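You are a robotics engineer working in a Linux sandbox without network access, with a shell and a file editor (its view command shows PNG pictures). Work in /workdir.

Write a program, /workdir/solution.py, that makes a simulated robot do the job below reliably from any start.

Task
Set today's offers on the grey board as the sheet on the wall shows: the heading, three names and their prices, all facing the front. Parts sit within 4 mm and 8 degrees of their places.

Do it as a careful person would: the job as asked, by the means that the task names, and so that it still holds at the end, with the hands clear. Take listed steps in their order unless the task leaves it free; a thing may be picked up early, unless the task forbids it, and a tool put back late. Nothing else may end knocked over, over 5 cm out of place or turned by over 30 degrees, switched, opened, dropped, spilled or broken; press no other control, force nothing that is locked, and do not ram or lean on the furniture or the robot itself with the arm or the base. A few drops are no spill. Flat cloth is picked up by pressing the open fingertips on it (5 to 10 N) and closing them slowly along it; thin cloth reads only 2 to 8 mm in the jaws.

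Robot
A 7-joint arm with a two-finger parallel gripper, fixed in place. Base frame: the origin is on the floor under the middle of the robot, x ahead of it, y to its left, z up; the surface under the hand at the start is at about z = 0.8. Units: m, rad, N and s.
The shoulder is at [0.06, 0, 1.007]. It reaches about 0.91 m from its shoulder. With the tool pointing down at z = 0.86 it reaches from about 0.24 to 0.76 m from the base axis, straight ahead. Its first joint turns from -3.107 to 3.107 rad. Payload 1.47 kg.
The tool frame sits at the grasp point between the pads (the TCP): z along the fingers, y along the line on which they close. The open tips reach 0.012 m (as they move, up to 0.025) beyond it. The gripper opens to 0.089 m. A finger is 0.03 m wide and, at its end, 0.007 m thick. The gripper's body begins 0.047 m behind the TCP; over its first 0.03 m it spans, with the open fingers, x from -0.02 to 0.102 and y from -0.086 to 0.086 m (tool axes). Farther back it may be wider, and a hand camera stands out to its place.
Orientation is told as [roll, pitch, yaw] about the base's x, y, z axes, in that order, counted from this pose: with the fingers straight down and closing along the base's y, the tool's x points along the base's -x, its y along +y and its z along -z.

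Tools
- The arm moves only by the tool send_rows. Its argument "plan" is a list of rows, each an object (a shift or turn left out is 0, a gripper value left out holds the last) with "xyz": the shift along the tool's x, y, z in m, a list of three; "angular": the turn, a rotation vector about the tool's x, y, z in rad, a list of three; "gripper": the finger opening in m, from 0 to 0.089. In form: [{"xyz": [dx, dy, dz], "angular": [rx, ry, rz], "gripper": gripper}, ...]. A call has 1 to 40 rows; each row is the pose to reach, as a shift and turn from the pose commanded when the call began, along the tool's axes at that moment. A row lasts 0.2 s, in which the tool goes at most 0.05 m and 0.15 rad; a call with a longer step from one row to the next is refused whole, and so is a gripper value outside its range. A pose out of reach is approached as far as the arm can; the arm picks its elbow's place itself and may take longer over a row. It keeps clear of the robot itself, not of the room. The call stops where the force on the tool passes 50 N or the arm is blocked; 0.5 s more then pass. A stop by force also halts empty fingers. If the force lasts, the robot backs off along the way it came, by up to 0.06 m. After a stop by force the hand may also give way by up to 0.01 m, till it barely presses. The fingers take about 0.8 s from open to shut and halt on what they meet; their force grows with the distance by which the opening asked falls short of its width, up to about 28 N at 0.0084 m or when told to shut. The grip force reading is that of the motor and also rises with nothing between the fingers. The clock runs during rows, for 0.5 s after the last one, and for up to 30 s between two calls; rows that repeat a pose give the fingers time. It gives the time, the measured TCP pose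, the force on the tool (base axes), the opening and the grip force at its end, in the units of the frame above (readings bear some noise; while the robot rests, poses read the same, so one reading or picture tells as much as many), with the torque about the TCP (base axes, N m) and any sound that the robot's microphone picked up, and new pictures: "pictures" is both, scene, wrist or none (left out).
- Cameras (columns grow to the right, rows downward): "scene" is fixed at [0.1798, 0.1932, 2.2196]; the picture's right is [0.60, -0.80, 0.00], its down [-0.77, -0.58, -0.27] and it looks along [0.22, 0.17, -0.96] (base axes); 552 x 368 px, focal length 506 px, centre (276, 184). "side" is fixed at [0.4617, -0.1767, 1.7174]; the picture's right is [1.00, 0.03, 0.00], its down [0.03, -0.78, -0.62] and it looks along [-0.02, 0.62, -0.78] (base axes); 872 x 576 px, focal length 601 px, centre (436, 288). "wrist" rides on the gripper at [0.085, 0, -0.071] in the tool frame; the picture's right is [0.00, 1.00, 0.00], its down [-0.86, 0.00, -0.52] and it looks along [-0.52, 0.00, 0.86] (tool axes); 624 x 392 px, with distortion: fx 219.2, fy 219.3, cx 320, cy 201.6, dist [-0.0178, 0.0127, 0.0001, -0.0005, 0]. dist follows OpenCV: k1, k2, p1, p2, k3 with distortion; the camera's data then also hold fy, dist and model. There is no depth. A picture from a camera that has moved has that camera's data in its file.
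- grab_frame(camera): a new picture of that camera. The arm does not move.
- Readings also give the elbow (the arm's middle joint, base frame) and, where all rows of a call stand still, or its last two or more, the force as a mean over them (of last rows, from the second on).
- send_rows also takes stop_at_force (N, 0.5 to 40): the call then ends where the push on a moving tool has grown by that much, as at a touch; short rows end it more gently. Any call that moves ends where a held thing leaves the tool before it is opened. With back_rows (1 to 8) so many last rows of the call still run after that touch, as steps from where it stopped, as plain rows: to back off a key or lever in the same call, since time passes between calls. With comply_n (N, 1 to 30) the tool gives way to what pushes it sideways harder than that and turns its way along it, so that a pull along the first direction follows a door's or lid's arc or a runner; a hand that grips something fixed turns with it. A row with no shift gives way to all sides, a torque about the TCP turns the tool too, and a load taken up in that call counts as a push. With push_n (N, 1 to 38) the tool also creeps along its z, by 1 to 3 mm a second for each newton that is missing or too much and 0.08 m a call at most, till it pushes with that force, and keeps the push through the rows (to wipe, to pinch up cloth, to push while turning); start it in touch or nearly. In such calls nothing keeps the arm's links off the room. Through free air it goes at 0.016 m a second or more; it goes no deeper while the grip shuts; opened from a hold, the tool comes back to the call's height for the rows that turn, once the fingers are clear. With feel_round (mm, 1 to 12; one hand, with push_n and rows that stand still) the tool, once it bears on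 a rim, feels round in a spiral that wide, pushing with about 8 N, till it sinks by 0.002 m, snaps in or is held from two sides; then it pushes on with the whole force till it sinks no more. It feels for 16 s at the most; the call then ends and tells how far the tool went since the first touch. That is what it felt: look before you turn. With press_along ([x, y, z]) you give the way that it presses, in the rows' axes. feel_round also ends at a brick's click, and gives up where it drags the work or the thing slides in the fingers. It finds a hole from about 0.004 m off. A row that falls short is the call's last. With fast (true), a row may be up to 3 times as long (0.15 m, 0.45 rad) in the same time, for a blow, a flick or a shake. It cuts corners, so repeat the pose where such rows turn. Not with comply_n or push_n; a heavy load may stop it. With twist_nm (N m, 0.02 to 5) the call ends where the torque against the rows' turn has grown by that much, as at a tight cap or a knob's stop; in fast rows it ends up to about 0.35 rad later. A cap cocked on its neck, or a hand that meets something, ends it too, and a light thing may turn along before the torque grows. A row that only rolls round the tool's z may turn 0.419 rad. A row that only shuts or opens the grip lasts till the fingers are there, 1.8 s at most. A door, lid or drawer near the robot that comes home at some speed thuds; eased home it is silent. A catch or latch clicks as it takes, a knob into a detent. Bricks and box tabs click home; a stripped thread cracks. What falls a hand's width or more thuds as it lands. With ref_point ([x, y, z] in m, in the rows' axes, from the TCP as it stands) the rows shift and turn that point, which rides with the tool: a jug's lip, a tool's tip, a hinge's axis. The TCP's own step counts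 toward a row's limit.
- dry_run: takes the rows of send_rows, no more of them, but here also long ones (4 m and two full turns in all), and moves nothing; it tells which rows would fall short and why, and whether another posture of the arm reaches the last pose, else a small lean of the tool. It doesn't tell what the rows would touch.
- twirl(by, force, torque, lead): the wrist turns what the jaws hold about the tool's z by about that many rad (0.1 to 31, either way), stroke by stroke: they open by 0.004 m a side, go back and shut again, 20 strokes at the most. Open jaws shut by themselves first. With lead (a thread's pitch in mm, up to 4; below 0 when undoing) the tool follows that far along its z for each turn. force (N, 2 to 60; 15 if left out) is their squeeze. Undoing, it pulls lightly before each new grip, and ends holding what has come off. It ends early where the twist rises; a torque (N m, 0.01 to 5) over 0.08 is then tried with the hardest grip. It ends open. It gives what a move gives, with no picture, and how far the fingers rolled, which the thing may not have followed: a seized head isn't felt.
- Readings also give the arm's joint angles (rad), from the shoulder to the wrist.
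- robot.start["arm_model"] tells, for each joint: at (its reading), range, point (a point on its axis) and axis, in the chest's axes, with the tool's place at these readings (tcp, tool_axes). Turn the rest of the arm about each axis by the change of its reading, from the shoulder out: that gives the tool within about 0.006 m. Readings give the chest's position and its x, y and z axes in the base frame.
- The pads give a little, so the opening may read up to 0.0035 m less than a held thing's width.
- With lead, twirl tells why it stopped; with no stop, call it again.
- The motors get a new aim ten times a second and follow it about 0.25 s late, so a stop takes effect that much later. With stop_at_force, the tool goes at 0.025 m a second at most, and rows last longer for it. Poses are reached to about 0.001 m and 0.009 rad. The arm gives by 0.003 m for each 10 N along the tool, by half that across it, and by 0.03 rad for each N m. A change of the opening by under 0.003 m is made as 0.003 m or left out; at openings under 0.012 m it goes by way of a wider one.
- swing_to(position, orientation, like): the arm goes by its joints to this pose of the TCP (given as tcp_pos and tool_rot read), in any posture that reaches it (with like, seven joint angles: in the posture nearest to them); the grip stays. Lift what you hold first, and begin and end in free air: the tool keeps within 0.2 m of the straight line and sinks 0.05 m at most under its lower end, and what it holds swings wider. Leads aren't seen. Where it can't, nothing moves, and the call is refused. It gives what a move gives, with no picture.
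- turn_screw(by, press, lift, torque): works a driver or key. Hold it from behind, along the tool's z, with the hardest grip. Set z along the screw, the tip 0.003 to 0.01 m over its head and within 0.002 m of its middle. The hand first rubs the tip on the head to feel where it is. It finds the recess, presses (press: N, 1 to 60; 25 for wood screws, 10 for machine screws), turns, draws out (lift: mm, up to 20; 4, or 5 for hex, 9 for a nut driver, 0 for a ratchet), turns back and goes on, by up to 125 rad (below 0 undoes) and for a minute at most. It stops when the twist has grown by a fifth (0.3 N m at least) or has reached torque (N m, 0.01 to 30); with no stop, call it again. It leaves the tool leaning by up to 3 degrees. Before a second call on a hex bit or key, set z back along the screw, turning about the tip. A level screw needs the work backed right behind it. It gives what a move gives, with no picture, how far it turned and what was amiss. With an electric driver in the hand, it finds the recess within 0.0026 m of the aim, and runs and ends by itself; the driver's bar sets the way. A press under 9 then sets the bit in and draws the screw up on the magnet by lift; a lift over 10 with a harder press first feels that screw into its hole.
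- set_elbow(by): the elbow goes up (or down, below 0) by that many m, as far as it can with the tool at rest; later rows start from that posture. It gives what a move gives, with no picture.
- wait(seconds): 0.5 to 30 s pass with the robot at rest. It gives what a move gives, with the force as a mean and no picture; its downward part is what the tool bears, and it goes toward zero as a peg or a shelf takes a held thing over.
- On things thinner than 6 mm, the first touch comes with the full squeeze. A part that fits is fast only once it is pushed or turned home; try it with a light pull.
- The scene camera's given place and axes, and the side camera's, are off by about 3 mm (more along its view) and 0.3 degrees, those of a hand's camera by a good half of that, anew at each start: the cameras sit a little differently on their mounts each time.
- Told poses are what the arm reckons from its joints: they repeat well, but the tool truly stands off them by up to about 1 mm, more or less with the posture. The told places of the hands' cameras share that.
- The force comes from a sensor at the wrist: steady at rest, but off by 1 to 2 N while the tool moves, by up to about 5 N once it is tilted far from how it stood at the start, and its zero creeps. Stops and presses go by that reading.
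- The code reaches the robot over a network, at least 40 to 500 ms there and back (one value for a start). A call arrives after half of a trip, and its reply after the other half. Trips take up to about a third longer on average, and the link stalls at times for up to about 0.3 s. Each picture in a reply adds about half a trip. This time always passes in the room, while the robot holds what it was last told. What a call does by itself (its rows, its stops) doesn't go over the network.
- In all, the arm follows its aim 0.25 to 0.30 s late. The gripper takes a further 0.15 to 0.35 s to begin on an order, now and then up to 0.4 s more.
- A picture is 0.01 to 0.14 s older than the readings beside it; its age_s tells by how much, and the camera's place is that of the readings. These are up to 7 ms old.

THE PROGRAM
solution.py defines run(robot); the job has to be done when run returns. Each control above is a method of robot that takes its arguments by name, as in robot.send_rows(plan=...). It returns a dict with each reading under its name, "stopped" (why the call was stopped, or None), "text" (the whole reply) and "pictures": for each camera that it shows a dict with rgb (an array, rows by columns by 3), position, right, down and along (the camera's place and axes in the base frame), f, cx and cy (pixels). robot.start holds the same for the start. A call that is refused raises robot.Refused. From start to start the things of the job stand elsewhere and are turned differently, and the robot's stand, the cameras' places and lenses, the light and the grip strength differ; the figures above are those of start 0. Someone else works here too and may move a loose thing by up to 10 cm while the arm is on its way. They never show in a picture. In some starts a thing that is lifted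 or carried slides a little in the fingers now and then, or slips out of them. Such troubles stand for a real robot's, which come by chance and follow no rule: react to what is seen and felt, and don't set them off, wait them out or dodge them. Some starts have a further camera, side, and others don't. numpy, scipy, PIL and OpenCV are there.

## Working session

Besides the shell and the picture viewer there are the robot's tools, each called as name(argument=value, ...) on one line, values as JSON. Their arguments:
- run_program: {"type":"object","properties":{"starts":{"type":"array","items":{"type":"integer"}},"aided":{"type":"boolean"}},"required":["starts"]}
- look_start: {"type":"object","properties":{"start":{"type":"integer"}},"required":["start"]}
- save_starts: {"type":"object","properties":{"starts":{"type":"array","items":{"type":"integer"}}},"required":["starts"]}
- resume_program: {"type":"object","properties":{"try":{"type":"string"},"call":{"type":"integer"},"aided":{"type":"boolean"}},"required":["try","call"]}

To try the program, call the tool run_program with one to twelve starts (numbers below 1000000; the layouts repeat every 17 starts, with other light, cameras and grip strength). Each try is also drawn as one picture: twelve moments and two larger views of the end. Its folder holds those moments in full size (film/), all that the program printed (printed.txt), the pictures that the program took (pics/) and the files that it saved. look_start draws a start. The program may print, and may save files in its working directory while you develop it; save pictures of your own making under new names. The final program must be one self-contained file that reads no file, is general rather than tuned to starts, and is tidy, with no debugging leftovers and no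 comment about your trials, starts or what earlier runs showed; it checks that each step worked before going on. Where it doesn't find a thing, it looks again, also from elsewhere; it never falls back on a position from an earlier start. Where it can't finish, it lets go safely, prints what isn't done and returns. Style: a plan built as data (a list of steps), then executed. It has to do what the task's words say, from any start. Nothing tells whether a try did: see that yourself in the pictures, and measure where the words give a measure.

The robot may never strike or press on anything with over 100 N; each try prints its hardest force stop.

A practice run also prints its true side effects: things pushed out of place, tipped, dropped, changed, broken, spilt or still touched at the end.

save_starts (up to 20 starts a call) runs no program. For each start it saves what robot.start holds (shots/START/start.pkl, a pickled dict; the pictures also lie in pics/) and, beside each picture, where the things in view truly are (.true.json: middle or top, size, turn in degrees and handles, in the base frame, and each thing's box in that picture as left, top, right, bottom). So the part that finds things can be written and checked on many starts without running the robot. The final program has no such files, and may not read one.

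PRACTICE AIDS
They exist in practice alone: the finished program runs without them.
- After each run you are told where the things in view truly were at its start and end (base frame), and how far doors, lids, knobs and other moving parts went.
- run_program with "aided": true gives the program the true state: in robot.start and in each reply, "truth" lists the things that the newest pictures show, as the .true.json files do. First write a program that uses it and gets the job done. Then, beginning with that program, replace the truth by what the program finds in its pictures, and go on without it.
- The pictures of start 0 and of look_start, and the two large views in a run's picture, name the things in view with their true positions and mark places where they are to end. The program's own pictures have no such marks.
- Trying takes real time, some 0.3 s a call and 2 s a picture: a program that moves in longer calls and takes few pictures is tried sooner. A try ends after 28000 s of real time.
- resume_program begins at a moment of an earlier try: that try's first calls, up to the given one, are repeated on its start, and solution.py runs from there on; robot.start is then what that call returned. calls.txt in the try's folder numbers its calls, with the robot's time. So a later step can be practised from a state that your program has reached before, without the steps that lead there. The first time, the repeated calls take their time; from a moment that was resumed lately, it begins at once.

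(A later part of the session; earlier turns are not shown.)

```bash
cd /workdir && ls && wc -l src/*.py && cat src/p10_base.py src/p20_racks.py
```

```text
build.sh
cam.py
common.py
crops.py
dev.py
dev_tail.py
drops.py
mont.py
pics
replay.py
runs
shots
showlog.py
slides.py
solution.py
src
start0
t1.py
t10.py
t11.py
t12.py
t2.py
t3.py
t4.py
t5.py
t6.py
t7.py
t8.py
t9.py
tmp
  198 src/p10_base.py
  186 src/p20_racks.py
   98 src/p25_read.py
  153 src/p30_arm.py
   74 src/p35_grip.py
  329 src/p50_job.py
   36 src/x_survey.py
 1074 total
"""Sets the day's offers on the stepped grey board as the sheet on the wall shows them.

The hand camera surveys the board, the sheet and the two holders. Every field of the sheet is
paired with the part that looks the same, the pairs become a list of steps, and the steps are run.
Units: m, rad, N.
"""
import copy
from dataclasses import dataclass, field, replace

import cv2
import numpy as np
from scipy.ndimage import binary_fill_holes, gaussian_filter1d, minimum_filter1d
from scipy.optimize import least_squares, linear_sum_assignment
from scipy.spatial.transform import Rotation

UP = np.array([0.0, 0.0, 1.0])

# The things of the job. A rack's frame: x to the right as seen from the front, y to the back,
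# z up from the counter. A slot is (x, y, height of its rim, length of the part that it takes).
COUNTER_Z = 0.8
HEIGHT, THICK, EDGE_RADIUS = 0.048, 0.008, 0.0008
HEADING, NAME, TILE = 0.16, 0.11, 0.03
SLOT_DEPTH, SLOT_PLAY = 0.012, 0.0012
BOARD_SLOTS = ([(0.0, 0.0825, 0.102, HEADING)]
               + [(-0.056, 0.0275 - 0.055 * row, 0.076 - 0.026 * row, NAME) for row in range(3)]
               + [(0.022 + 0.035 * col, 0.0275 - 0.055 * row, 0.076 - 0.026 * row, TILE)
                  for row in range(3) for col in range(3)])
BOARD_BLOCKS = [((-0.12, -0.0955 + 0.055 * k, 0.0), (0.12, 0.0955, 0.024 + 0.026 * k)) for k in range(4)]
PLATE_BLOCKS = [((-0.095, -0.125, 0.0), (0.095, 0.125, 0.018))]
TILE_BLOCKS = [((-0.1, -0.125, 0.0), (0.1, 0.125, 0.018))]
PLATE_SLOTS = [(0.0, 0.052 * (k - 2), 0.018, HEADING if k == 4 else NAME) for k in range(5)]
TILE_SLOTS = [(0.064 * (col - 1), 0.066 * (row - 1.5), 0.018, TILE)
              for row in range(4) for col in range(3)]

# The arm and its hand.
TOOL_DOWN = np.diag([-1.0, 1.0, -1.0])
ARM_LENGTH, WRIST_OFFSET, TOOL_LENGTH = 0.6487, 0.076, 0.247
SHOULDER = np.array([0.06, 0.0, 1.007])
WRIST_RANGE = 2.8
WIDE_OPEN, AJAR = 0.089, 0.024
WALL_ROOM = 0.068
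SAFE_Z = 0.99
GRIP_HEIGHT = HEIGHT + 0.002


class Trouble(Exception):
    """A step did not work."""


def turn(axes, *angles):
    return Rotation.from_euler(axes, angles[0] if len(angles) == 1 else angles).as_matrix()


def wrap(angle):
    return (angle + np.pi) % (2 * np.pi) - np.pi


def unit(vectors):
    return vectors / np.maximum(np.linalg.norm(vectors, axis=-1, keepdims=True), 1e-12)


# ---------------------------------------------------------------- pictures

class View:
    """A picture with its camera. 'hand' is the tool's pose and opening for the hand camera."""

    def __init__(self, picture, hand=None):
        rgb = np.asarray(picture["rgb"], np.float32) / 255 + 1e-3
        top, low = rgb.max(2), rgb.min(2)
        grey = (low > 0.7 * top) & (top >= np.percentile(top, 60)) & (top < 0.98)
        white = np.median(rgb[grey], 0) if grey.sum() > 500 else np.full(3, 0.6)
        self.rgb = (rgb / white).astype(np.float32)
        self.pos = np.array(picture["position"], float)
        self.axes = Rotation.from_matrix([picture["right"], picture["down"], picture["along"]]).as_matrix()
        self.focal = np.array([picture["f"], picture.get("fy") or picture["f"]], float)
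        self.centre = np.array([picture["cx"], picture["cy"]], float)
        self.dist = np.zeros(5) if picture.get("dist") is None else np.array(picture["dist"], float)
        self.hand = hand

    def shifted(self, error):
        """The same picture from a camera that is off by 'error' (shift and turn in its own axes)."""
        view = copy.copy(self)
        view.pos = self.pos + error[:3] @ self.axes
        view.axes = Rotation.from_rotvec(error[3:]).as_matrix() @ self.axes
        return view

    def within(self, origin, axes):
        """The same view, told in another frame."""
        if self.hand is not None:
            self.hand_mask()
        view = copy.copy(self)
        view.pos, view.axes = (self.pos - origin) @ axes, self.axes @ axes
        return view

    def project(self, points):
        local = (points - self.pos) @ self.axes.T
        x, y = np.moveaxis(np.clip(local[..., :2] / np.maximum(local[..., 2:], 1e-6), -3, 3), -1, 0)
        k1, k2, p1, p2, k3 = self.dist
        r2 = x * x + y * y
        gain = 1 + r2 * (k1 + r2 * (k2 + r2 * k3))
        bent = np.stack([x * gain + 2 * p1 * x * y + p2 * (r2 + 2 * x * x),
                         y * gain + 2 * p2 * x * y + p1 * (r2 + 2 * y * y)], -1)
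        return bent * self.focal + self.centre

    def shows(self, points, margin=3):
        """Which points lie in the picture and are not behind the hand."""
        pixels = self.project(points)
        size = np.array(self.rgb.shape[1::-1])
        seen = ((pixels >= margin) & (pixels <= size - 1 - margin)).all(-1)
        seen &= (points - self.pos) @ self.axes[2] > 0.01
        if self.hand is not None:
            at = np.clip(np.round(pixels).astype(int), 0, size - 1)
            seen &= ~self.hand_mask()[at[..., 1], at[..., 0]]
        return seen

    def hand_mask(self):
        if not hasattr(self, "_hand_mask"):
            tcp, axes, opening = self.hand
            tip = 0.026 - 0.013 * max(0.0, (opening - 0.03) / 0.06) ** 2
            inner = opening / 2 - 0.001
            links = [((inner, inner + 0.011), (tip - 0.025, tip + 0.002)),
                     ((inner, inner + 0.02), (tip - 0.055, tip - 0.016)),
                     ((0.0, 0.06), (-0.062, -0.046)),
                     ((inner - 0.004, inner + 0.042), (-0.062, tip - 0.055)),
                     ((inner, 0.058 + 0.4 * opening), (-0.062, tip - 0.062))]
            mask = np.zeros(self.rgb.shape[:2], np.uint8)
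            for side in (-1, 1):
                for ys, zs in links:
                    corners = np.array([(x, side * y, z) for x in (-0.018, 0.018) for y in ys for z in zs])
                    hull = cv2.convexHull(np.round(self.project(tcp + corners @ axes.T)).astype(np.int32))
                    cv2.fillConvexPoly(mask, hull, 1)
            self._hand_mask = mask > 0
        return self._hand_mask

    def sample(self, points):
        """The colours at a grid of points."""
        pixels = self.project(points).astype(np.float32)
        return cv2.remap(self.rgb, pixels[..., 0], pixels[..., 1], cv2.INTER_LINEAR,
                         borderMode=cv2.BORDER_REPLICATE)


def grid(centre, x_axis, y_axis, width, height, step):
    """Points on a plane, as rows (from +y down to -y) by columns, with 'centre' in the middle."""
    nx, ny = int(round(width / step / 2)), int(round(height / step / 2))
    xs, ys = np.arange(-nx, nx + 1) * step, np.arange(ny, -ny - 1, -1) * step
    return centre + xs[None, :, None] * x_axis + ys[:, None, None] * y_axis


def chroma(rgb):
    return (rgb.max(-1) - rgb.min(-1)) / (rgb.max(-1) + 0.03)


def is_wood(rgb):
    red, green, blue = np.moveaxis(rgb, -1, 0)
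    return (blue < 0.72 * red) & (blue > 0.2 * red) & (green > 0.55 * red) & (green < 0.88 * red)


def best_match(layers, yaws, points):
    """The best place and turn of a pattern. layers: (map, function of local x, y giving weights)."""
    step = np.linalg.norm(points[0, 1] - points[0, 0])
    x_axis, y_axis = unit(points[0, 1] - points[0, 0]), unit(points[0, 0] - points[1, 0])
    offsets = grid(np.zeros(3), x_axis, y_axis, 0.36, 0.36, step)
    best = (-np.inf, None, None)
    for yaw in yaws:
        x, y, _ = np.moveaxis(offsets @ turn("z", yaw), -1, 0)
        score = sum(cv2.filter2D(image, -1, weights(x, y).astype(np.float32), borderType=cv2.BORDER_CONSTANT)
                    for image, weights in layers)
        at = np.unravel_index(score.argmax(), score.shape)
        if score[at] > best[0]:
            best = (float(score[at]), points[at], yaw)
    return best


def spot_board(views):
    """The score (1 is perfect), rough place and turn of the board, from its pattern of dark slots."""
    step = 0.003
    points = grid(np.array([0.35, 0.0, COUNTER_Z]), np.eye(3)[0], np.eye(3)[1], 1.1, 1.7, step)
    area = sum(slot[3] for slot in BOARD_SLOTS) * 0.006 / step ** 2
    layers = []
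    for rim in sorted({slot[2] for slot in BOARD_SLOTS}):
        darkness, count = np.zeros((2,) + points.shape[:2], np.float32)
        for view in views:
            rgb = view.sample(points + rim * UP)
            light = np.log(rgb.mean(2) + 0.03)
            groove = cv2.morphologyEx(light, cv2.MORPH_BLACKHAT, np.ones((5, 5), np.uint8))
            seen = view.shows(points + rim * UP)
            darkness += np.clip(groove / 0.5, 0, 1) * seen * (cv2.blur(chroma(rgb), (7, 7)) < 0.25)
            count += seen
        slots = [slot for slot in BOARD_SLOTS if slot[2] == rim]

        def weights(x, y, slots=slots):
            off = np.abs(y - slots[0][1])
            along = np.any([np.abs(x - slot[0]) < slot[3] / 2 for slot in slots], 0)
            beside = (off > 0.008) & (off < 0.014) & (np.abs(x) < 0.12)
            return ((off < 0.003) * np.where(along, 1.0, -0.5 * (np.abs(x) < 0.12)) - 0.4 * beside) / area
        layers.append((darkness / np.maximum(count, 1), weights))
    coarse = best_match(layers, np.radians(np.arange(-180, 1, 3)), points)
    return best_match(layers, coarse[2] + np.radians([-2, -1, 0, 1, 2]), points)


# ---------------------------------------------------------------- racks and their edges

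def outline(low, high, eye, radius=0.0, spacing=0.006):
    """Points on the contour of a box seen from 'eye', with the edge's direction and outward normal."""
    low, high = np.array(low, float), np.array(high, float)
    found = []
    for axis in range(3):
        a, b = (axis + 1) % 3, (axis + 2) % 3
        count = max(2, int((high[axis] - low[axis]) / spacing))
        for side_a in (-1, 1):
            for side_b in (-1, 1):
                corner, out = (low + high) / 2, np.zeros(3)
                out[[a, b]] = side_a, side_b
                corner = corner + out * (high - low) / 2
                facing = (eye - corner) * out > 0
                if facing[a] == facing[b]:
                    continue
                along = np.eye(3)[axis]
                normal = unit(np.cross(along, corner - eye))
                normal = normal * np.sign(normal @ out)
                for t in np.linspace(-1, 1, count) * ((high[axis] - low[axis]) / 2 - 0.002):
                    found.append((corner + t * along + radius * (normal - out), along, normal))
    return np.array(found).reshape(-1, 3, 3)


def hidden(points, eye, boxes):
    """Which points lie in or behind one of the boxes."""
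    way = eye - points
    way[np.abs(way) < 1e-9] = 1e-9
    result = np.zeros(len(points), bool)
    for low, high in boxes:
        t = np.stack([(np.array(low) - points) / way, (np.array(high) - points) / way])
        enter, leave = t.min(0).max(1), t.max(0).min(1)
        result |= (enter < leave) & (leave > 0) & (enter < 1)
    return result


@dataclass(eq=False)
class Rack:
    """The board or a holder: a body with slots. 'parts' maps a slot's number to what stands in it."""
    slots: list
    blocks: list
    origin: np.ndarray
    yaw: float
    parts: dict = field(default_factory=dict)
    pulled: float = 0.0

    @property
    def axes(self):
        return turn("z", self.yaw)

    def world(self, local):
        return self.origin + np.asarray(local, float) @ self.axes.T

    def local(self, world):
        return (np.asarray(world, float) - self.origin) @ self.axes

    def rim(self, slot):
        return self.world(self.slots[slot][:3])

    def part_box(self, slot):
        x, y, rim, length = self.slots[slot]
        half = np.array([length / 2, THICK / 2, 0])
        return np.array([x, y, rim]) - half, np.array([x, y, rim + HEIGHT - SLOT_DEPTH]) + half

    def boxes(self, grow=0.0):
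        return ([(np.add(low, 2e-4), np.subtract(high, 2e-4)) for low, high in self.blocks]
                + [(low - grow, high + grow) for low, high in map(self.part_box, self.parts)])

    def slot_rims(self, slot):
        x, y, rim, length = self.slots[slot]
        ex, ey = np.eye(3)[:2]
        found = []
        for side in (-1, 1):
            for t in np.linspace(-1, 1, int(length / 0.006)) * (length / 2 - 0.003):
                found.append(((x + t, y + side * (THICK + SLOT_PLAY) / 2, rim), ex, side * ey))
            for t in (-0.002, 0.0, 0.002):
                found.append(((x + side * (length + SLOT_PLAY) / 2, y + t, rim), ey, side * ex))
        return np.array(found)

    def edges(self, view, with_parts, spacing):
        """The edges that the view shows, in the rack's frame, and which of them are slot rims."""
        eye = self.local(view.pos)
        rims = [self.slot_rims(slot) for slot in range(len(self.slots)) if slot not in self.parts]
        body = np.concatenate([outline(*block, eye, spacing=spacing) for block in self.blocks])
        body = body[~hidden(body[:, 0] + 0.001 * body[:, 2], 2 * body[:, 0] - eye, self.boxes())]
        edges = np.concatenate(rims + [body])
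        is_rim = np.arange(len(edges)) < len(edges) - len(body)
        keep = ~hidden(edges[:, 0], eye, self.boxes(grow=0.003))
        edges, is_rim = edges[keep], is_rim[keep]
        for slot in self.parts if with_parts else ():
            low, high = self.part_box(slot)
            part = outline(low, high, eye, EDGE_RADIUS, 0.01)
            others = [self.part_box(other) for other in self.parts if other != slot]
            part = part[(part[:, 0, 2] > low[2] + 0.005) & ~hidden(part[:, 0], eye, others)]
            edges, is_rim = np.concatenate([edges, part]), np.append(is_rim, np.zeros(len(part), bool))
        keep = view.shows(self.world(edges[:, 0]))
        return edges[keep], is_rim[keep]


def find_edges(view, edges, dark_inside, reach):
    """For each expected edge point: the pixel of the best edge across it, its normal, and if it is clear."""
    pixels = view.project(edges[:, 0])
    tangent = unit(view.project(edges[:, 0] + 1e-4 * edges[:, 1]) - pixels)
    normal = tangent[:, ::-1] * [-1, 1]
    normal *= np.sign(((view.project(edges[:, 0] + 1e-4 * edges[:, 2]) - pixels) * normal).sum(1))[:, None]
    steps = np.arange(-reach - 2, reach + 2.01, 0.25)
    profile = 0
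    for aside in (-1, 0, 1):
        line = ((pixels + aside * tangent)[:, None] + steps[:, None] * normal[:, None]).astype(np.float32)
        profile = profile + cv2.remap(view.rgb, line[..., 0], line[..., 1], cv2.INTER_CUBIC,
                                      borderMode=cv2.BORDER_REPLICATE).clip(0) ** 2.2 / 3
    slope = 4 * gaussian_filter1d(profile, 2, axis=1, order=1)
    strength = np.where(dark_inside[:, None], slope.mean(2), np.sqrt((slope ** 2).mean(2)))
    contrast = strength / (gaussian_filter1d(profile.mean(2), 6, axis=1) + 0.01)
    peak = (strength > np.roll(strength, 1, 1)) & (strength >= np.roll(strength, -1, 1)) & (np.abs(steps) <= reach)
    merit = peak * np.minimum(contrast, 0.5) * np.exp(-0.5 * (steps / reach) ** 2)
    rows, best = np.arange(len(edges)), merit.argmax(1).clip(1, len(steps) - 2)
    before, top, after = (strength[rows, best + k] for k in (-1, 0, 1))
    offset = steps[best] + 0.125 * np.clip((after - before) / np.maximum(2 * top - before - after, 1e-9), -1, 1)
    return pixels + offset[:, None] * normal, normal, merit[rows, best] > 0.08


def fit_rack(rack, views, reaches, spread, with_parts=False, camera_spread=None, cover=None, spacing=0.012):
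    """Fits the rack's place (and, if asked, the camera's error) to the edges in the views.

    spread: how far x, y, z and the turn may be off. cover: which points something else hides.
    Returns the fitted rack, the camera's error and the share of the edge points that agree.
    """
    scale = np.array(list(spread) + list(camera_spread or ()))
    params = np.zeros(len(scale))

    def state(params):
        change = params * scale
        moved = copy.copy(rack)
        moved.origin, moved.yaw = rack.origin + change[:3], rack.yaw + change[3]
        return moved, [view.shifted(change[4:]) for view in views] if camera_spread else views

    def misses(params, found):
        moved, cameras = state(params)
        return [((view.project(moved.world(points)) - pixels) * normals).sum(1)
                for view, (points, pixels, normals) in zip(cameras, found)]

    share = 0.0
    for reach in reaches:
        moved, cameras = state(params)
        found, total = [], 0
        for view in cameras:
            edges, is_rim = moved.edges(view, with_parts, spacing)
            if cover is not None:
                keep = ~cover(moved.world(edges[:, 0]), view)
                edges, is_rim = edges[keep], is_rim[keep]
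            if not len(edges):
                return rack, np.zeros(6), 0.0
            in_world = edges @ moved.axes.T
            in_world[:, 0] += moved.origin
            pixels, normals, clear = find_edges(view, in_world, is_rim, reach)
            found.append((edges[clear, 0], pixels[clear], normals[clear]))
            total += len(edges)

        def cost(params):
            miss = np.concatenate(misses(params, found)) / (0.2 * reach)
            return np.concatenate([0.5 * np.sign(miss) * np.sqrt(np.log1p(miss ** 2)), params])
        params = least_squares(cost, params, max_nfev=15).x
        share = (np.abs(np.concatenate(misses(params, found))) < 1.2).sum() / max(total, 30)
    return state(params)[0], (params * scale)[4:], share


def spot_holder(views, board, side):
    """The score (1 is perfect), rough place and turn of the wooden holder on one side of the board."""
    step = 0.004
    points = grid(board.world([0.3 * side, -0.06, 0.018]), *board.axes.T[:2], 0.6, 0.6, step)
    wood, count = np.zeros((2,) + points.shape[:2], np.float32)
    for view in views:
        rgb, seen = view.sample(points), view.shows(points)
        wood += seen * np.where(is_wood(rgb), 1.0, np.where(chroma(rgb) > 0.35, 0.5, 0.0))
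        count += seen
    layer = np.where(count > 0, wood / np.maximum(count, 1) - 0.3, 0).astype(np.float32)

    def weights(x, y):
        outside = np.maximum(np.abs(x) - 0.0975, np.abs(y) - 0.125)
        rough = np.clip(-outside / step * 2, -1, 1) * (outside < 0.02)
        return rough / (0.7 * (rough > 0).sum() - 0.3 * rough[rough < 0].sum())
    return best_match([(layer, weights)], board.yaw + np.radians(np.arange(-45, 46, 1.5)), points)
```

```bash
cd /workdir && cat src/p25_read.py src/p30_arm.py src/p35_grip.py
```

```text
# ---------------------------------------------------------------- reading the sheet and the parts

def blobs(mask, least_area):
    """The boxes (left, top, width, height) of the solid, oblong patches in a mask."""
    stats = cv2.connectedComponentsWithStats(binary_fill_holes(mask).astype(np.uint8), connectivity=4)[2]
    return [box[:4] for box in stats[1:] if box[4] > max(least_area, 0.75 * box[2] * box[3])]


def wall_points(board, back, step):
    return grid(board.world([0, back, 0.4]), board.axes[:, 0], UP, 0.9, 0.5, step)


def wall_distance(views, board):
    """How far the sheet hangs behind the board's middle: where two views of it agree."""
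    def disagreement(back):
        points = wall_points(board, back, 0.004)
        one, other = (view.sample(points) for view in views)
        coloured = np.maximum(chroma(one), chroma(other)) > 0.35
        coloured &= views[0].shows(points) & views[1].shows(points)
        return np.abs(one - other)[coloured].mean() if coloured.sum() > 300 else np.inf
    rough = min(np.arange(0.1, 0.4, 0.008), key=disagreement)
    return min(rough + np.arange(-0.007, 0.0075, 0.001), key=disagreement)


def read_sheet(views, board, back):
    """The pictures of the sheet's fields in the order of the board's slots, or None."""
    points = wall_points(board, back, 0.001)
    seen = [view.shows(points) / np.linalg.norm(points - view.pos, axis=-1) ** 4 for view in views]
    sheet = sum(view.sample(points) * weight[..., None] for view, weight in zip(views, seen))
    sheet = (sheet / np.maximum(sum(seen), 1e-9)[..., None]).astype(np.float32)
    coloured = cv2.morphologyEx((chroma(sheet) > 0.33).astype(np.uint8), cv2.MORPH_OPEN, np.ones((2, 2)))
    bars = sorted((box for box in blobs(coloured, 3000) if box[2] > 2 * box[3]), key=lambda box: box[1])
    if len(bars) != 4:
        return None
    boxes = list(bars)
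    for left, top, width, height in bars[1:]:
        band = sheet[top:top + height, left + width:left + width + 4 * height].mean(2)
        for level in np.linspace(0.85, 0.55, 7) * np.percentile(band, 90):
            light = binary_fill_holes(np.pad(band > level, ((1, 1), (0, 0))))[1:-1]
            cells = sorted((box for box in blobs(light, 0.4 * height ** 2) if box[2] < height), key=lambda box: box[0])
            if len(cells) >= 3 and np.ptp([cell[2] for cell in cells[:3]]) < 0.12 * height:
                break
        else:
            return None
        boxes += [(left + width + cell[0], top, cell[2], height) for cell in cells[:3]]
    return [sheet[top:top + height, left:left + width] for left, top, width, height in boxes]


def face_of(rack, slot, views):
    """The picture of the front of the part in a slot, from the view that shows it best, or None."""
    low, high = rack.part_box(slot)
    local = grid(np.array([(low[0] + high[0]) / 2, low[1], (low[2] + high[2]) / 2]), np.eye(3)[0], UP,
                 high[0] - low[0], high[2] - low[2], 0.0006)
    points, others = rack.world(local), [rack.part_box(other) for other in rack.parts if other != slot]

    def worth(view):
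        eye = rack.local(view.pos)
        clear = view.shows(points[::4, ::4]).ravel() & ~hidden(local[::4, ::4].reshape(-1, 3), eye, others)
        corners = view.project(points[[0, 0, -1, -1], [0, -1, -1, 0]]).astype(np.float32)
        return (eye[1] < low[1]) * clear.mean() ** 6 * cv2.contourArea(corners)
    best = max(views, key=worth)
    return best.sample(points) if worth(best) > 60 else None


def lettering(picture, dark_ink):
    """A field's or a face's ground colour and its lettering, at 48 rows to its height."""
    size = (int(round(48 * picture.shape[1] / picture.shape[0])), 48)
    picture = cv2.resize(picture, size, interpolation=cv2.INTER_AREA)[2:-2, 5:-5]
    light = np.pad(cv2.GaussianBlur(picture[..., 1], (0, 0), 0.7), 8, mode="edge")
    ink = cv2.morphologyEx(light, cv2.MORPH_BLACKHAT if dark_ink else cv2.MORPH_TOPHAT,
                           np.ones((17, 17), np.uint8))[8:-8, 8:-8]
    ground = np.median(picture[ink <= np.percentile(ink, 40)], 0)
    return ground / ground.sum(), np.pad(ink, 8)


def strokes(ink, blur):
    band = cv2.GaussianBlur(ink, (0, 0), blur) - cv2.GaussianBlur(ink, (0, 0), 5)
    return band / (np.linalg.norm(band) + 1e-9)


def likeness(wanted, face):
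    """How well a part's face agrees with a field of the sheet in colour and lettering (1 is perfect)."""
    if face is None:
        return -1.0
    rows = wanted[:, 4:-4, 1].mean(1)
    dark_ink = np.median(rows[12:-12]) < np.median(rows[[3, 4, 5, -6, -5, -4]])
    (colour, pattern), (face_colour, ink) = lettering(wanted, dark_ink), lettering(face, dark_ink)
    margins = [(int(0.25 * size),) * 2 for size in pattern.shape]
    inks = [np.pad(strokes(ink, blur), margins) for blur in (1.0, 1.8, 2.6)]
    agreement = 0.0
    for width in range(int(0.8 * pattern.shape[1]), int(1.3 * pattern.shape[1]), 2):
        size = (width, int(round(width * pattern.shape[0] / pattern.shape[1])))
        if size[0] <= inks[0].shape[1]:
            scaled = strokes(cv2.resize(pattern, size), 1.0)
            agreement = max(agreement, *(cv2.matchTemplate(each, scaled, cv2.TM_CCORR).max() for each in inks))
    return agreement - 2 * max(0.0, np.abs(colour - face_colour).sum() - 0.2)


# ---------------------------------------------------------------- the arm

@dataclass
class Pose:
    """A tool pose. At yaw 0 the hand camera looks along +x; a negative pitch raises its gaze.

    The yaw is not wrapped: it also tells which way the wrist is wound.
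    """
    pos: np.ndarray
    yaw: float
    roll: float = 0.0
    pitch: float = 0.0

    @classmethod
    def of(cls, pos, axes, near_yaw):
        yaw, roll, pitch = Rotation.from_matrix(axes @ TOOL_DOWN).as_euler("ZXY")
        return cls(np.array(pos, float), near_yaw + wrap(yaw - near_yaw), roll, pitch)

    @property
    def frame(self):
        """The hand's axes with z from the fingers to the wrist."""
        return turn("ZXY", self.yaw, self.roll, self.pitch)

    @property
    def axes(self):
        return self.frame @ TOOL_DOWN

    @property
    def angles(self):
        return np.array([self.yaw, self.roll, self.pitch])

    def plus(self, shift):
        return Pose(self.pos + shift, *self.angles)

    def at_least(self, height):
        return self.plus(max(0.0, height - self.pos[2]) * UP)

    def spare_reach(self):
        """How much farther the arm could stretch in this pose."""
        back = -self.axes[:, 2]
        span = self.pos + TOOL_LENGTH * back - SHOULDER
        along = span @ back
        return ARM_LENGTH - np.hypot(along, np.linalg.norm(span - along * back) - WRIST_OFFSET)

    def within_reach(self, spare=0.015):
        """This pose, drawn toward the robot as far as needed."""
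        pose = self
        for _ in range(100):
            if pose.spare_reach() >= spare:
                break
            pose = pose.plus(0.003 * unit((SHOULDER - pose.pos) * [1, 1, 0]))
        return pose


def wound(pos, yaw):
    """The yaw as the wrist can take it at this place, or the nearest that it can."""
    middle = np.arctan2(pos[1], pos[0] - SHOULDER[0]) - np.pi
    return middle + np.clip(wrap(yaw - middle), -WRIST_RANGE, WRIST_RANGE)


class Arm:
    """Moves the tool through poses, keeps track of where it is told to be and takes pictures."""

    def __init__(self, robot):
        self.robot, self.reply = robot, robot.start
        joints = self.reply["joint angles"]
        pos = self.reply["tcp_pos"]
        self.pose = Pose(np.array(pos, float), np.arctan2(pos[1], pos[0] - SHOULDER[0]) - np.pi - joints[6])
        self.pose = self.measured()
        self.mounts, self.camera_error = [], np.zeros(6)

    def measured(self):
        axes = turn("xyz", *self.reply["tool_rot"]) @ TOOL_DOWN
        return Pose.of(self.reply["tcp_pos"], axes, self.pose.yaw)

    @property
    def opening(self):
        return self.reply["opening"]

    def view(self, camera="wrist"):
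        """The picture of the last reply. The hand camera's place also gives the finest tool pose."""
        view = View(self.reply["pictures"][camera])
        if camera != "wrist":
            return view
        read = self.measured()
        if len(self.mounts) < 12:
            self.mounts.append(np.vstack([view.axes, view.pos - read.pos]) @ read.axes)
        mount = np.mean(self.mounts, 0)
        axes = Rotation.from_matrix(view.axes.T @ mount[:3]).as_matrix()
        view.hand = (view.pos - axes @ mount[3], axes, self.opening)
        return view.shifted(self.camera_error)

    def move(self, *poses, grip=None, step=0.04, guard=None, hold=0, pictures="none"):
        """Goes through the poses in straight lines. Returns False if something stopped it."""
        path, last = [], self.pose
        for pose in poses or [self.pose]:
            shift, swing = pose.pos - last.pos, pose.angles - last.angles
            count = max(1, int(np.ceil(max(np.linalg.norm(shift) / step, np.abs(swing).sum() / 0.14))))
            path += [Pose(last.pos + shift * k / count, *(last.angles + swing * k / count))
                     for k in range(1, count + 1)]
            last = pose
        path += [last] * hold
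        while path:
            start, rows = self.pose, []
            while path and len(rows) < 40 and np.abs(path[0].angles - start.angles).sum() < 2.9:
                self.pose = path.pop(0)
                rows.append({"xyz": ((self.pose.pos - start.pos) @ start.axes).tolist(),
                             "angular": Rotation.from_matrix(start.axes.T @ self.pose.axes).as_rotvec().tolist()})
                if grip is not None:
                    rows[-1]["gripper"] = grip
            options = {"stop_at_force": guard} if guard else {}
            try:
                self.reply = self.robot.send_rows(plan=rows, pictures="none" if path else pictures, **options)
            except self.robot.Refused as refusal:
                self.pose = start
                raise Trouble(f"a move was refused ({refusal})") from None
            if self.reply["stopped"] or np.linalg.norm(self.reply["tcp_pos"] - self.pose.pos) > 0.006 \
                    or "out of reach" in self.reply["text"]:
                self.pose = self.measured()
                return False
        return True

    def feel_round(self):
        """Presses along the tool and feels round in a small spiral till the held part sinks."""
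        self.reply = self.robot.send_rows(plan=[{"xyz": [0, 0, 0]}] * 3, push_n=8, feel_round=3, pictures="none")
        self.settle()

    def settle(self):
        """Takes the commanded pose anew from the readings."""
        self.pose = self.measured()

    def go(self, *poses, **options):
        """A move through free air."""
        if not self.move(*poses, **options):
            raise Trouble(f"the arm did not get through ({self.reply['stopped'] or 'it fell short'})")

    def look(self, *poses, pictures="wrist", **options):
        """Goes through the poses in free air, settles and returns the hand camera's view."""
        self.go(*poses, hold=2, pictures=pictures, **options)
        view = self.view()
        self.pose = Pose.of(*view.hand[:2], self.pose.yaw)
        return view

    def camera_at(self, place, yaw, pitch=0.0):
        """The pose that brings the hand camera as near to this place and gaze as the arm can."""
        mount = np.mean(self.mounts, 0)[3]
        pose = Pose(place, wound(place, yaw), 0.0, pitch)
        for _ in range(2):
            pose = Pose(place - pose.axes @ mount, pose.yaw, 0.0, pitch).within_reach()
            pose.yaw = wound(pose.pos, yaw)
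        return pose


# ---------------------------------------------------------------- the part in the hand

@dataclass
class Grip:
    """How a part sits in the hand's frame: the middle of its lower edge, its tilt and its skew."""
    offset: np.ndarray
    tilt: float = 0.0
    skew: float = 0.0

    @property
    def axes(self):
        return turn("ZY", self.skew, self.tilt)

    def pose_for(self, foot, yaw, roll=0.0):
        """The tool pose that sets the part upright with its lower edge at 'foot'."""
        pose = Pose(foot, yaw - self.skew, roll, -self.tilt)
        return pose.plus(-pose.frame @ self.offset)


def part_block(length, grow=0.0):
    return np.array([-length / 2, -THICK / 2, 0]) - grow, np.array([length / 2, THICK / 2, HEIGHT]) + grow


def corner_signs(view, eye, angles, coloured):
    """For each bearing along a held part: how much it looks like its lower, near or far upper corner."""
    rays = np.stack([np.sin(angles), 0 * angles, -np.cos(angles)], -1)
    strip = eye + 0.11 * rays[:, None] + np.linspace(-0.0012, 0.0012, 5)[:, None] * [0, 1, 0]
    profile = (view.sample(strip) ** 2.2).mean(1)
    own = np.median(profile[(angles > 0.6) & (angles < 0.68)], 0)
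    trait = own - coloured * own.mean()
    amount = profile @ trait / (own @ trait + 1e-9)
    rise = 10 * gaussian_filter1d(amount, 4, order=1)
    change = 10 * np.sqrt((gaussian_filter1d(profile, 4, axis=0, order=1) ** 2).mean(1))
    change /= gaussian_filter1d(profile.mean(1), 12) + 0.02
    if coloured:
        within = minimum_filter1d(amount, 30) > 0.4
        signs = [rise, gaussian_filter1d(change * within, 10), -rise]
    else:
        signs = [10 * gaussian_filter1d(np.sqrt(amount.clip(0)), 4, order=1), -rise, 0.5 * change]
    return [np.log1p(sign.clip(0) / 0.1) for sign in signs]


def fit_grip(view, length, grip):
    """Measures the grip anew. The camera sees the part edge-on: three of its corners tell its place."""
    view = view.within(view.hand[0], view.hand[1] @ TOOL_DOWN)
    eye, angles = view.pos * [1, 0, 1], np.arange(-0.3, 1.3, 0.001)
    signs = corner_signs(view, eye, angles, length > TILE)
    passed = np.cumsum((signs[0] - 0.5).clip(0)) / 20
    end, top = length / 2 - EDGE_RADIUS, HEIGHT - EDGE_RADIUS

    def merit(x, z, tilt):
        def bearing(along, up, side):
            across = x + along * np.cos(tilt) + up * np.sin(tilt) - eye[0]
            below = eye[2] - (z - along * np.sin(tilt) + up * np.cos(tilt))
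            return np.arctan2(across, below) + side * EDGE_RADIUS / np.hypot(across, below)
        corners = [np.minimum(bearing(-end, EDGE_RADIUS + 0.0003, -1), bearing(-end, top, -1)),
                   bearing(-end, top, 0), bearing(end, top, 1)]
        inside = np.interp(corners[0] + 0.06, angles, passed) - np.interp(corners[0] + 0.015, angles, passed)
        changes = (x - grip.offset[0]) / 0.0012, (z - grip.offset[2]) / 0.0007, (tilt - grip.tilt) / 0.012
        return (sum(np.interp(corner, angles, sign) for corner, sign in zip(corners, signs)) - inside
                - 0.2 * sum(np.log1p(change ** 2) for change in changes))

    best = np.array([grip.offset[0], grip.offset[2] - 0.004, grip.tilt])
    for spans in ((0.012, 0.014, 0.2), (0.001, 0.0015, 0.015)):
        trials = np.meshgrid(*(at + np.linspace(-span, span, 61) for at, span in zip(best, spans)))
        merits = merit(*trials)
        best = np.array([trial.flat[merits.argmax()] for trial in trials])
    grip = Grip(np.array([best[0], 0.0, best[1]]), best[2])
    body = Rack([], [part_block(length)], np.zeros(3), 0.0)
    body = fit_rack(body, [view.within(grip.offset, grip.axes)], (4, 3, 2), (1e-5, 0.001, 1e-5, 0.003),
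                    spacing=0.003)[0]
    return Grip(grip.offset + body.origin, grip.tilt, body.yaw)
```

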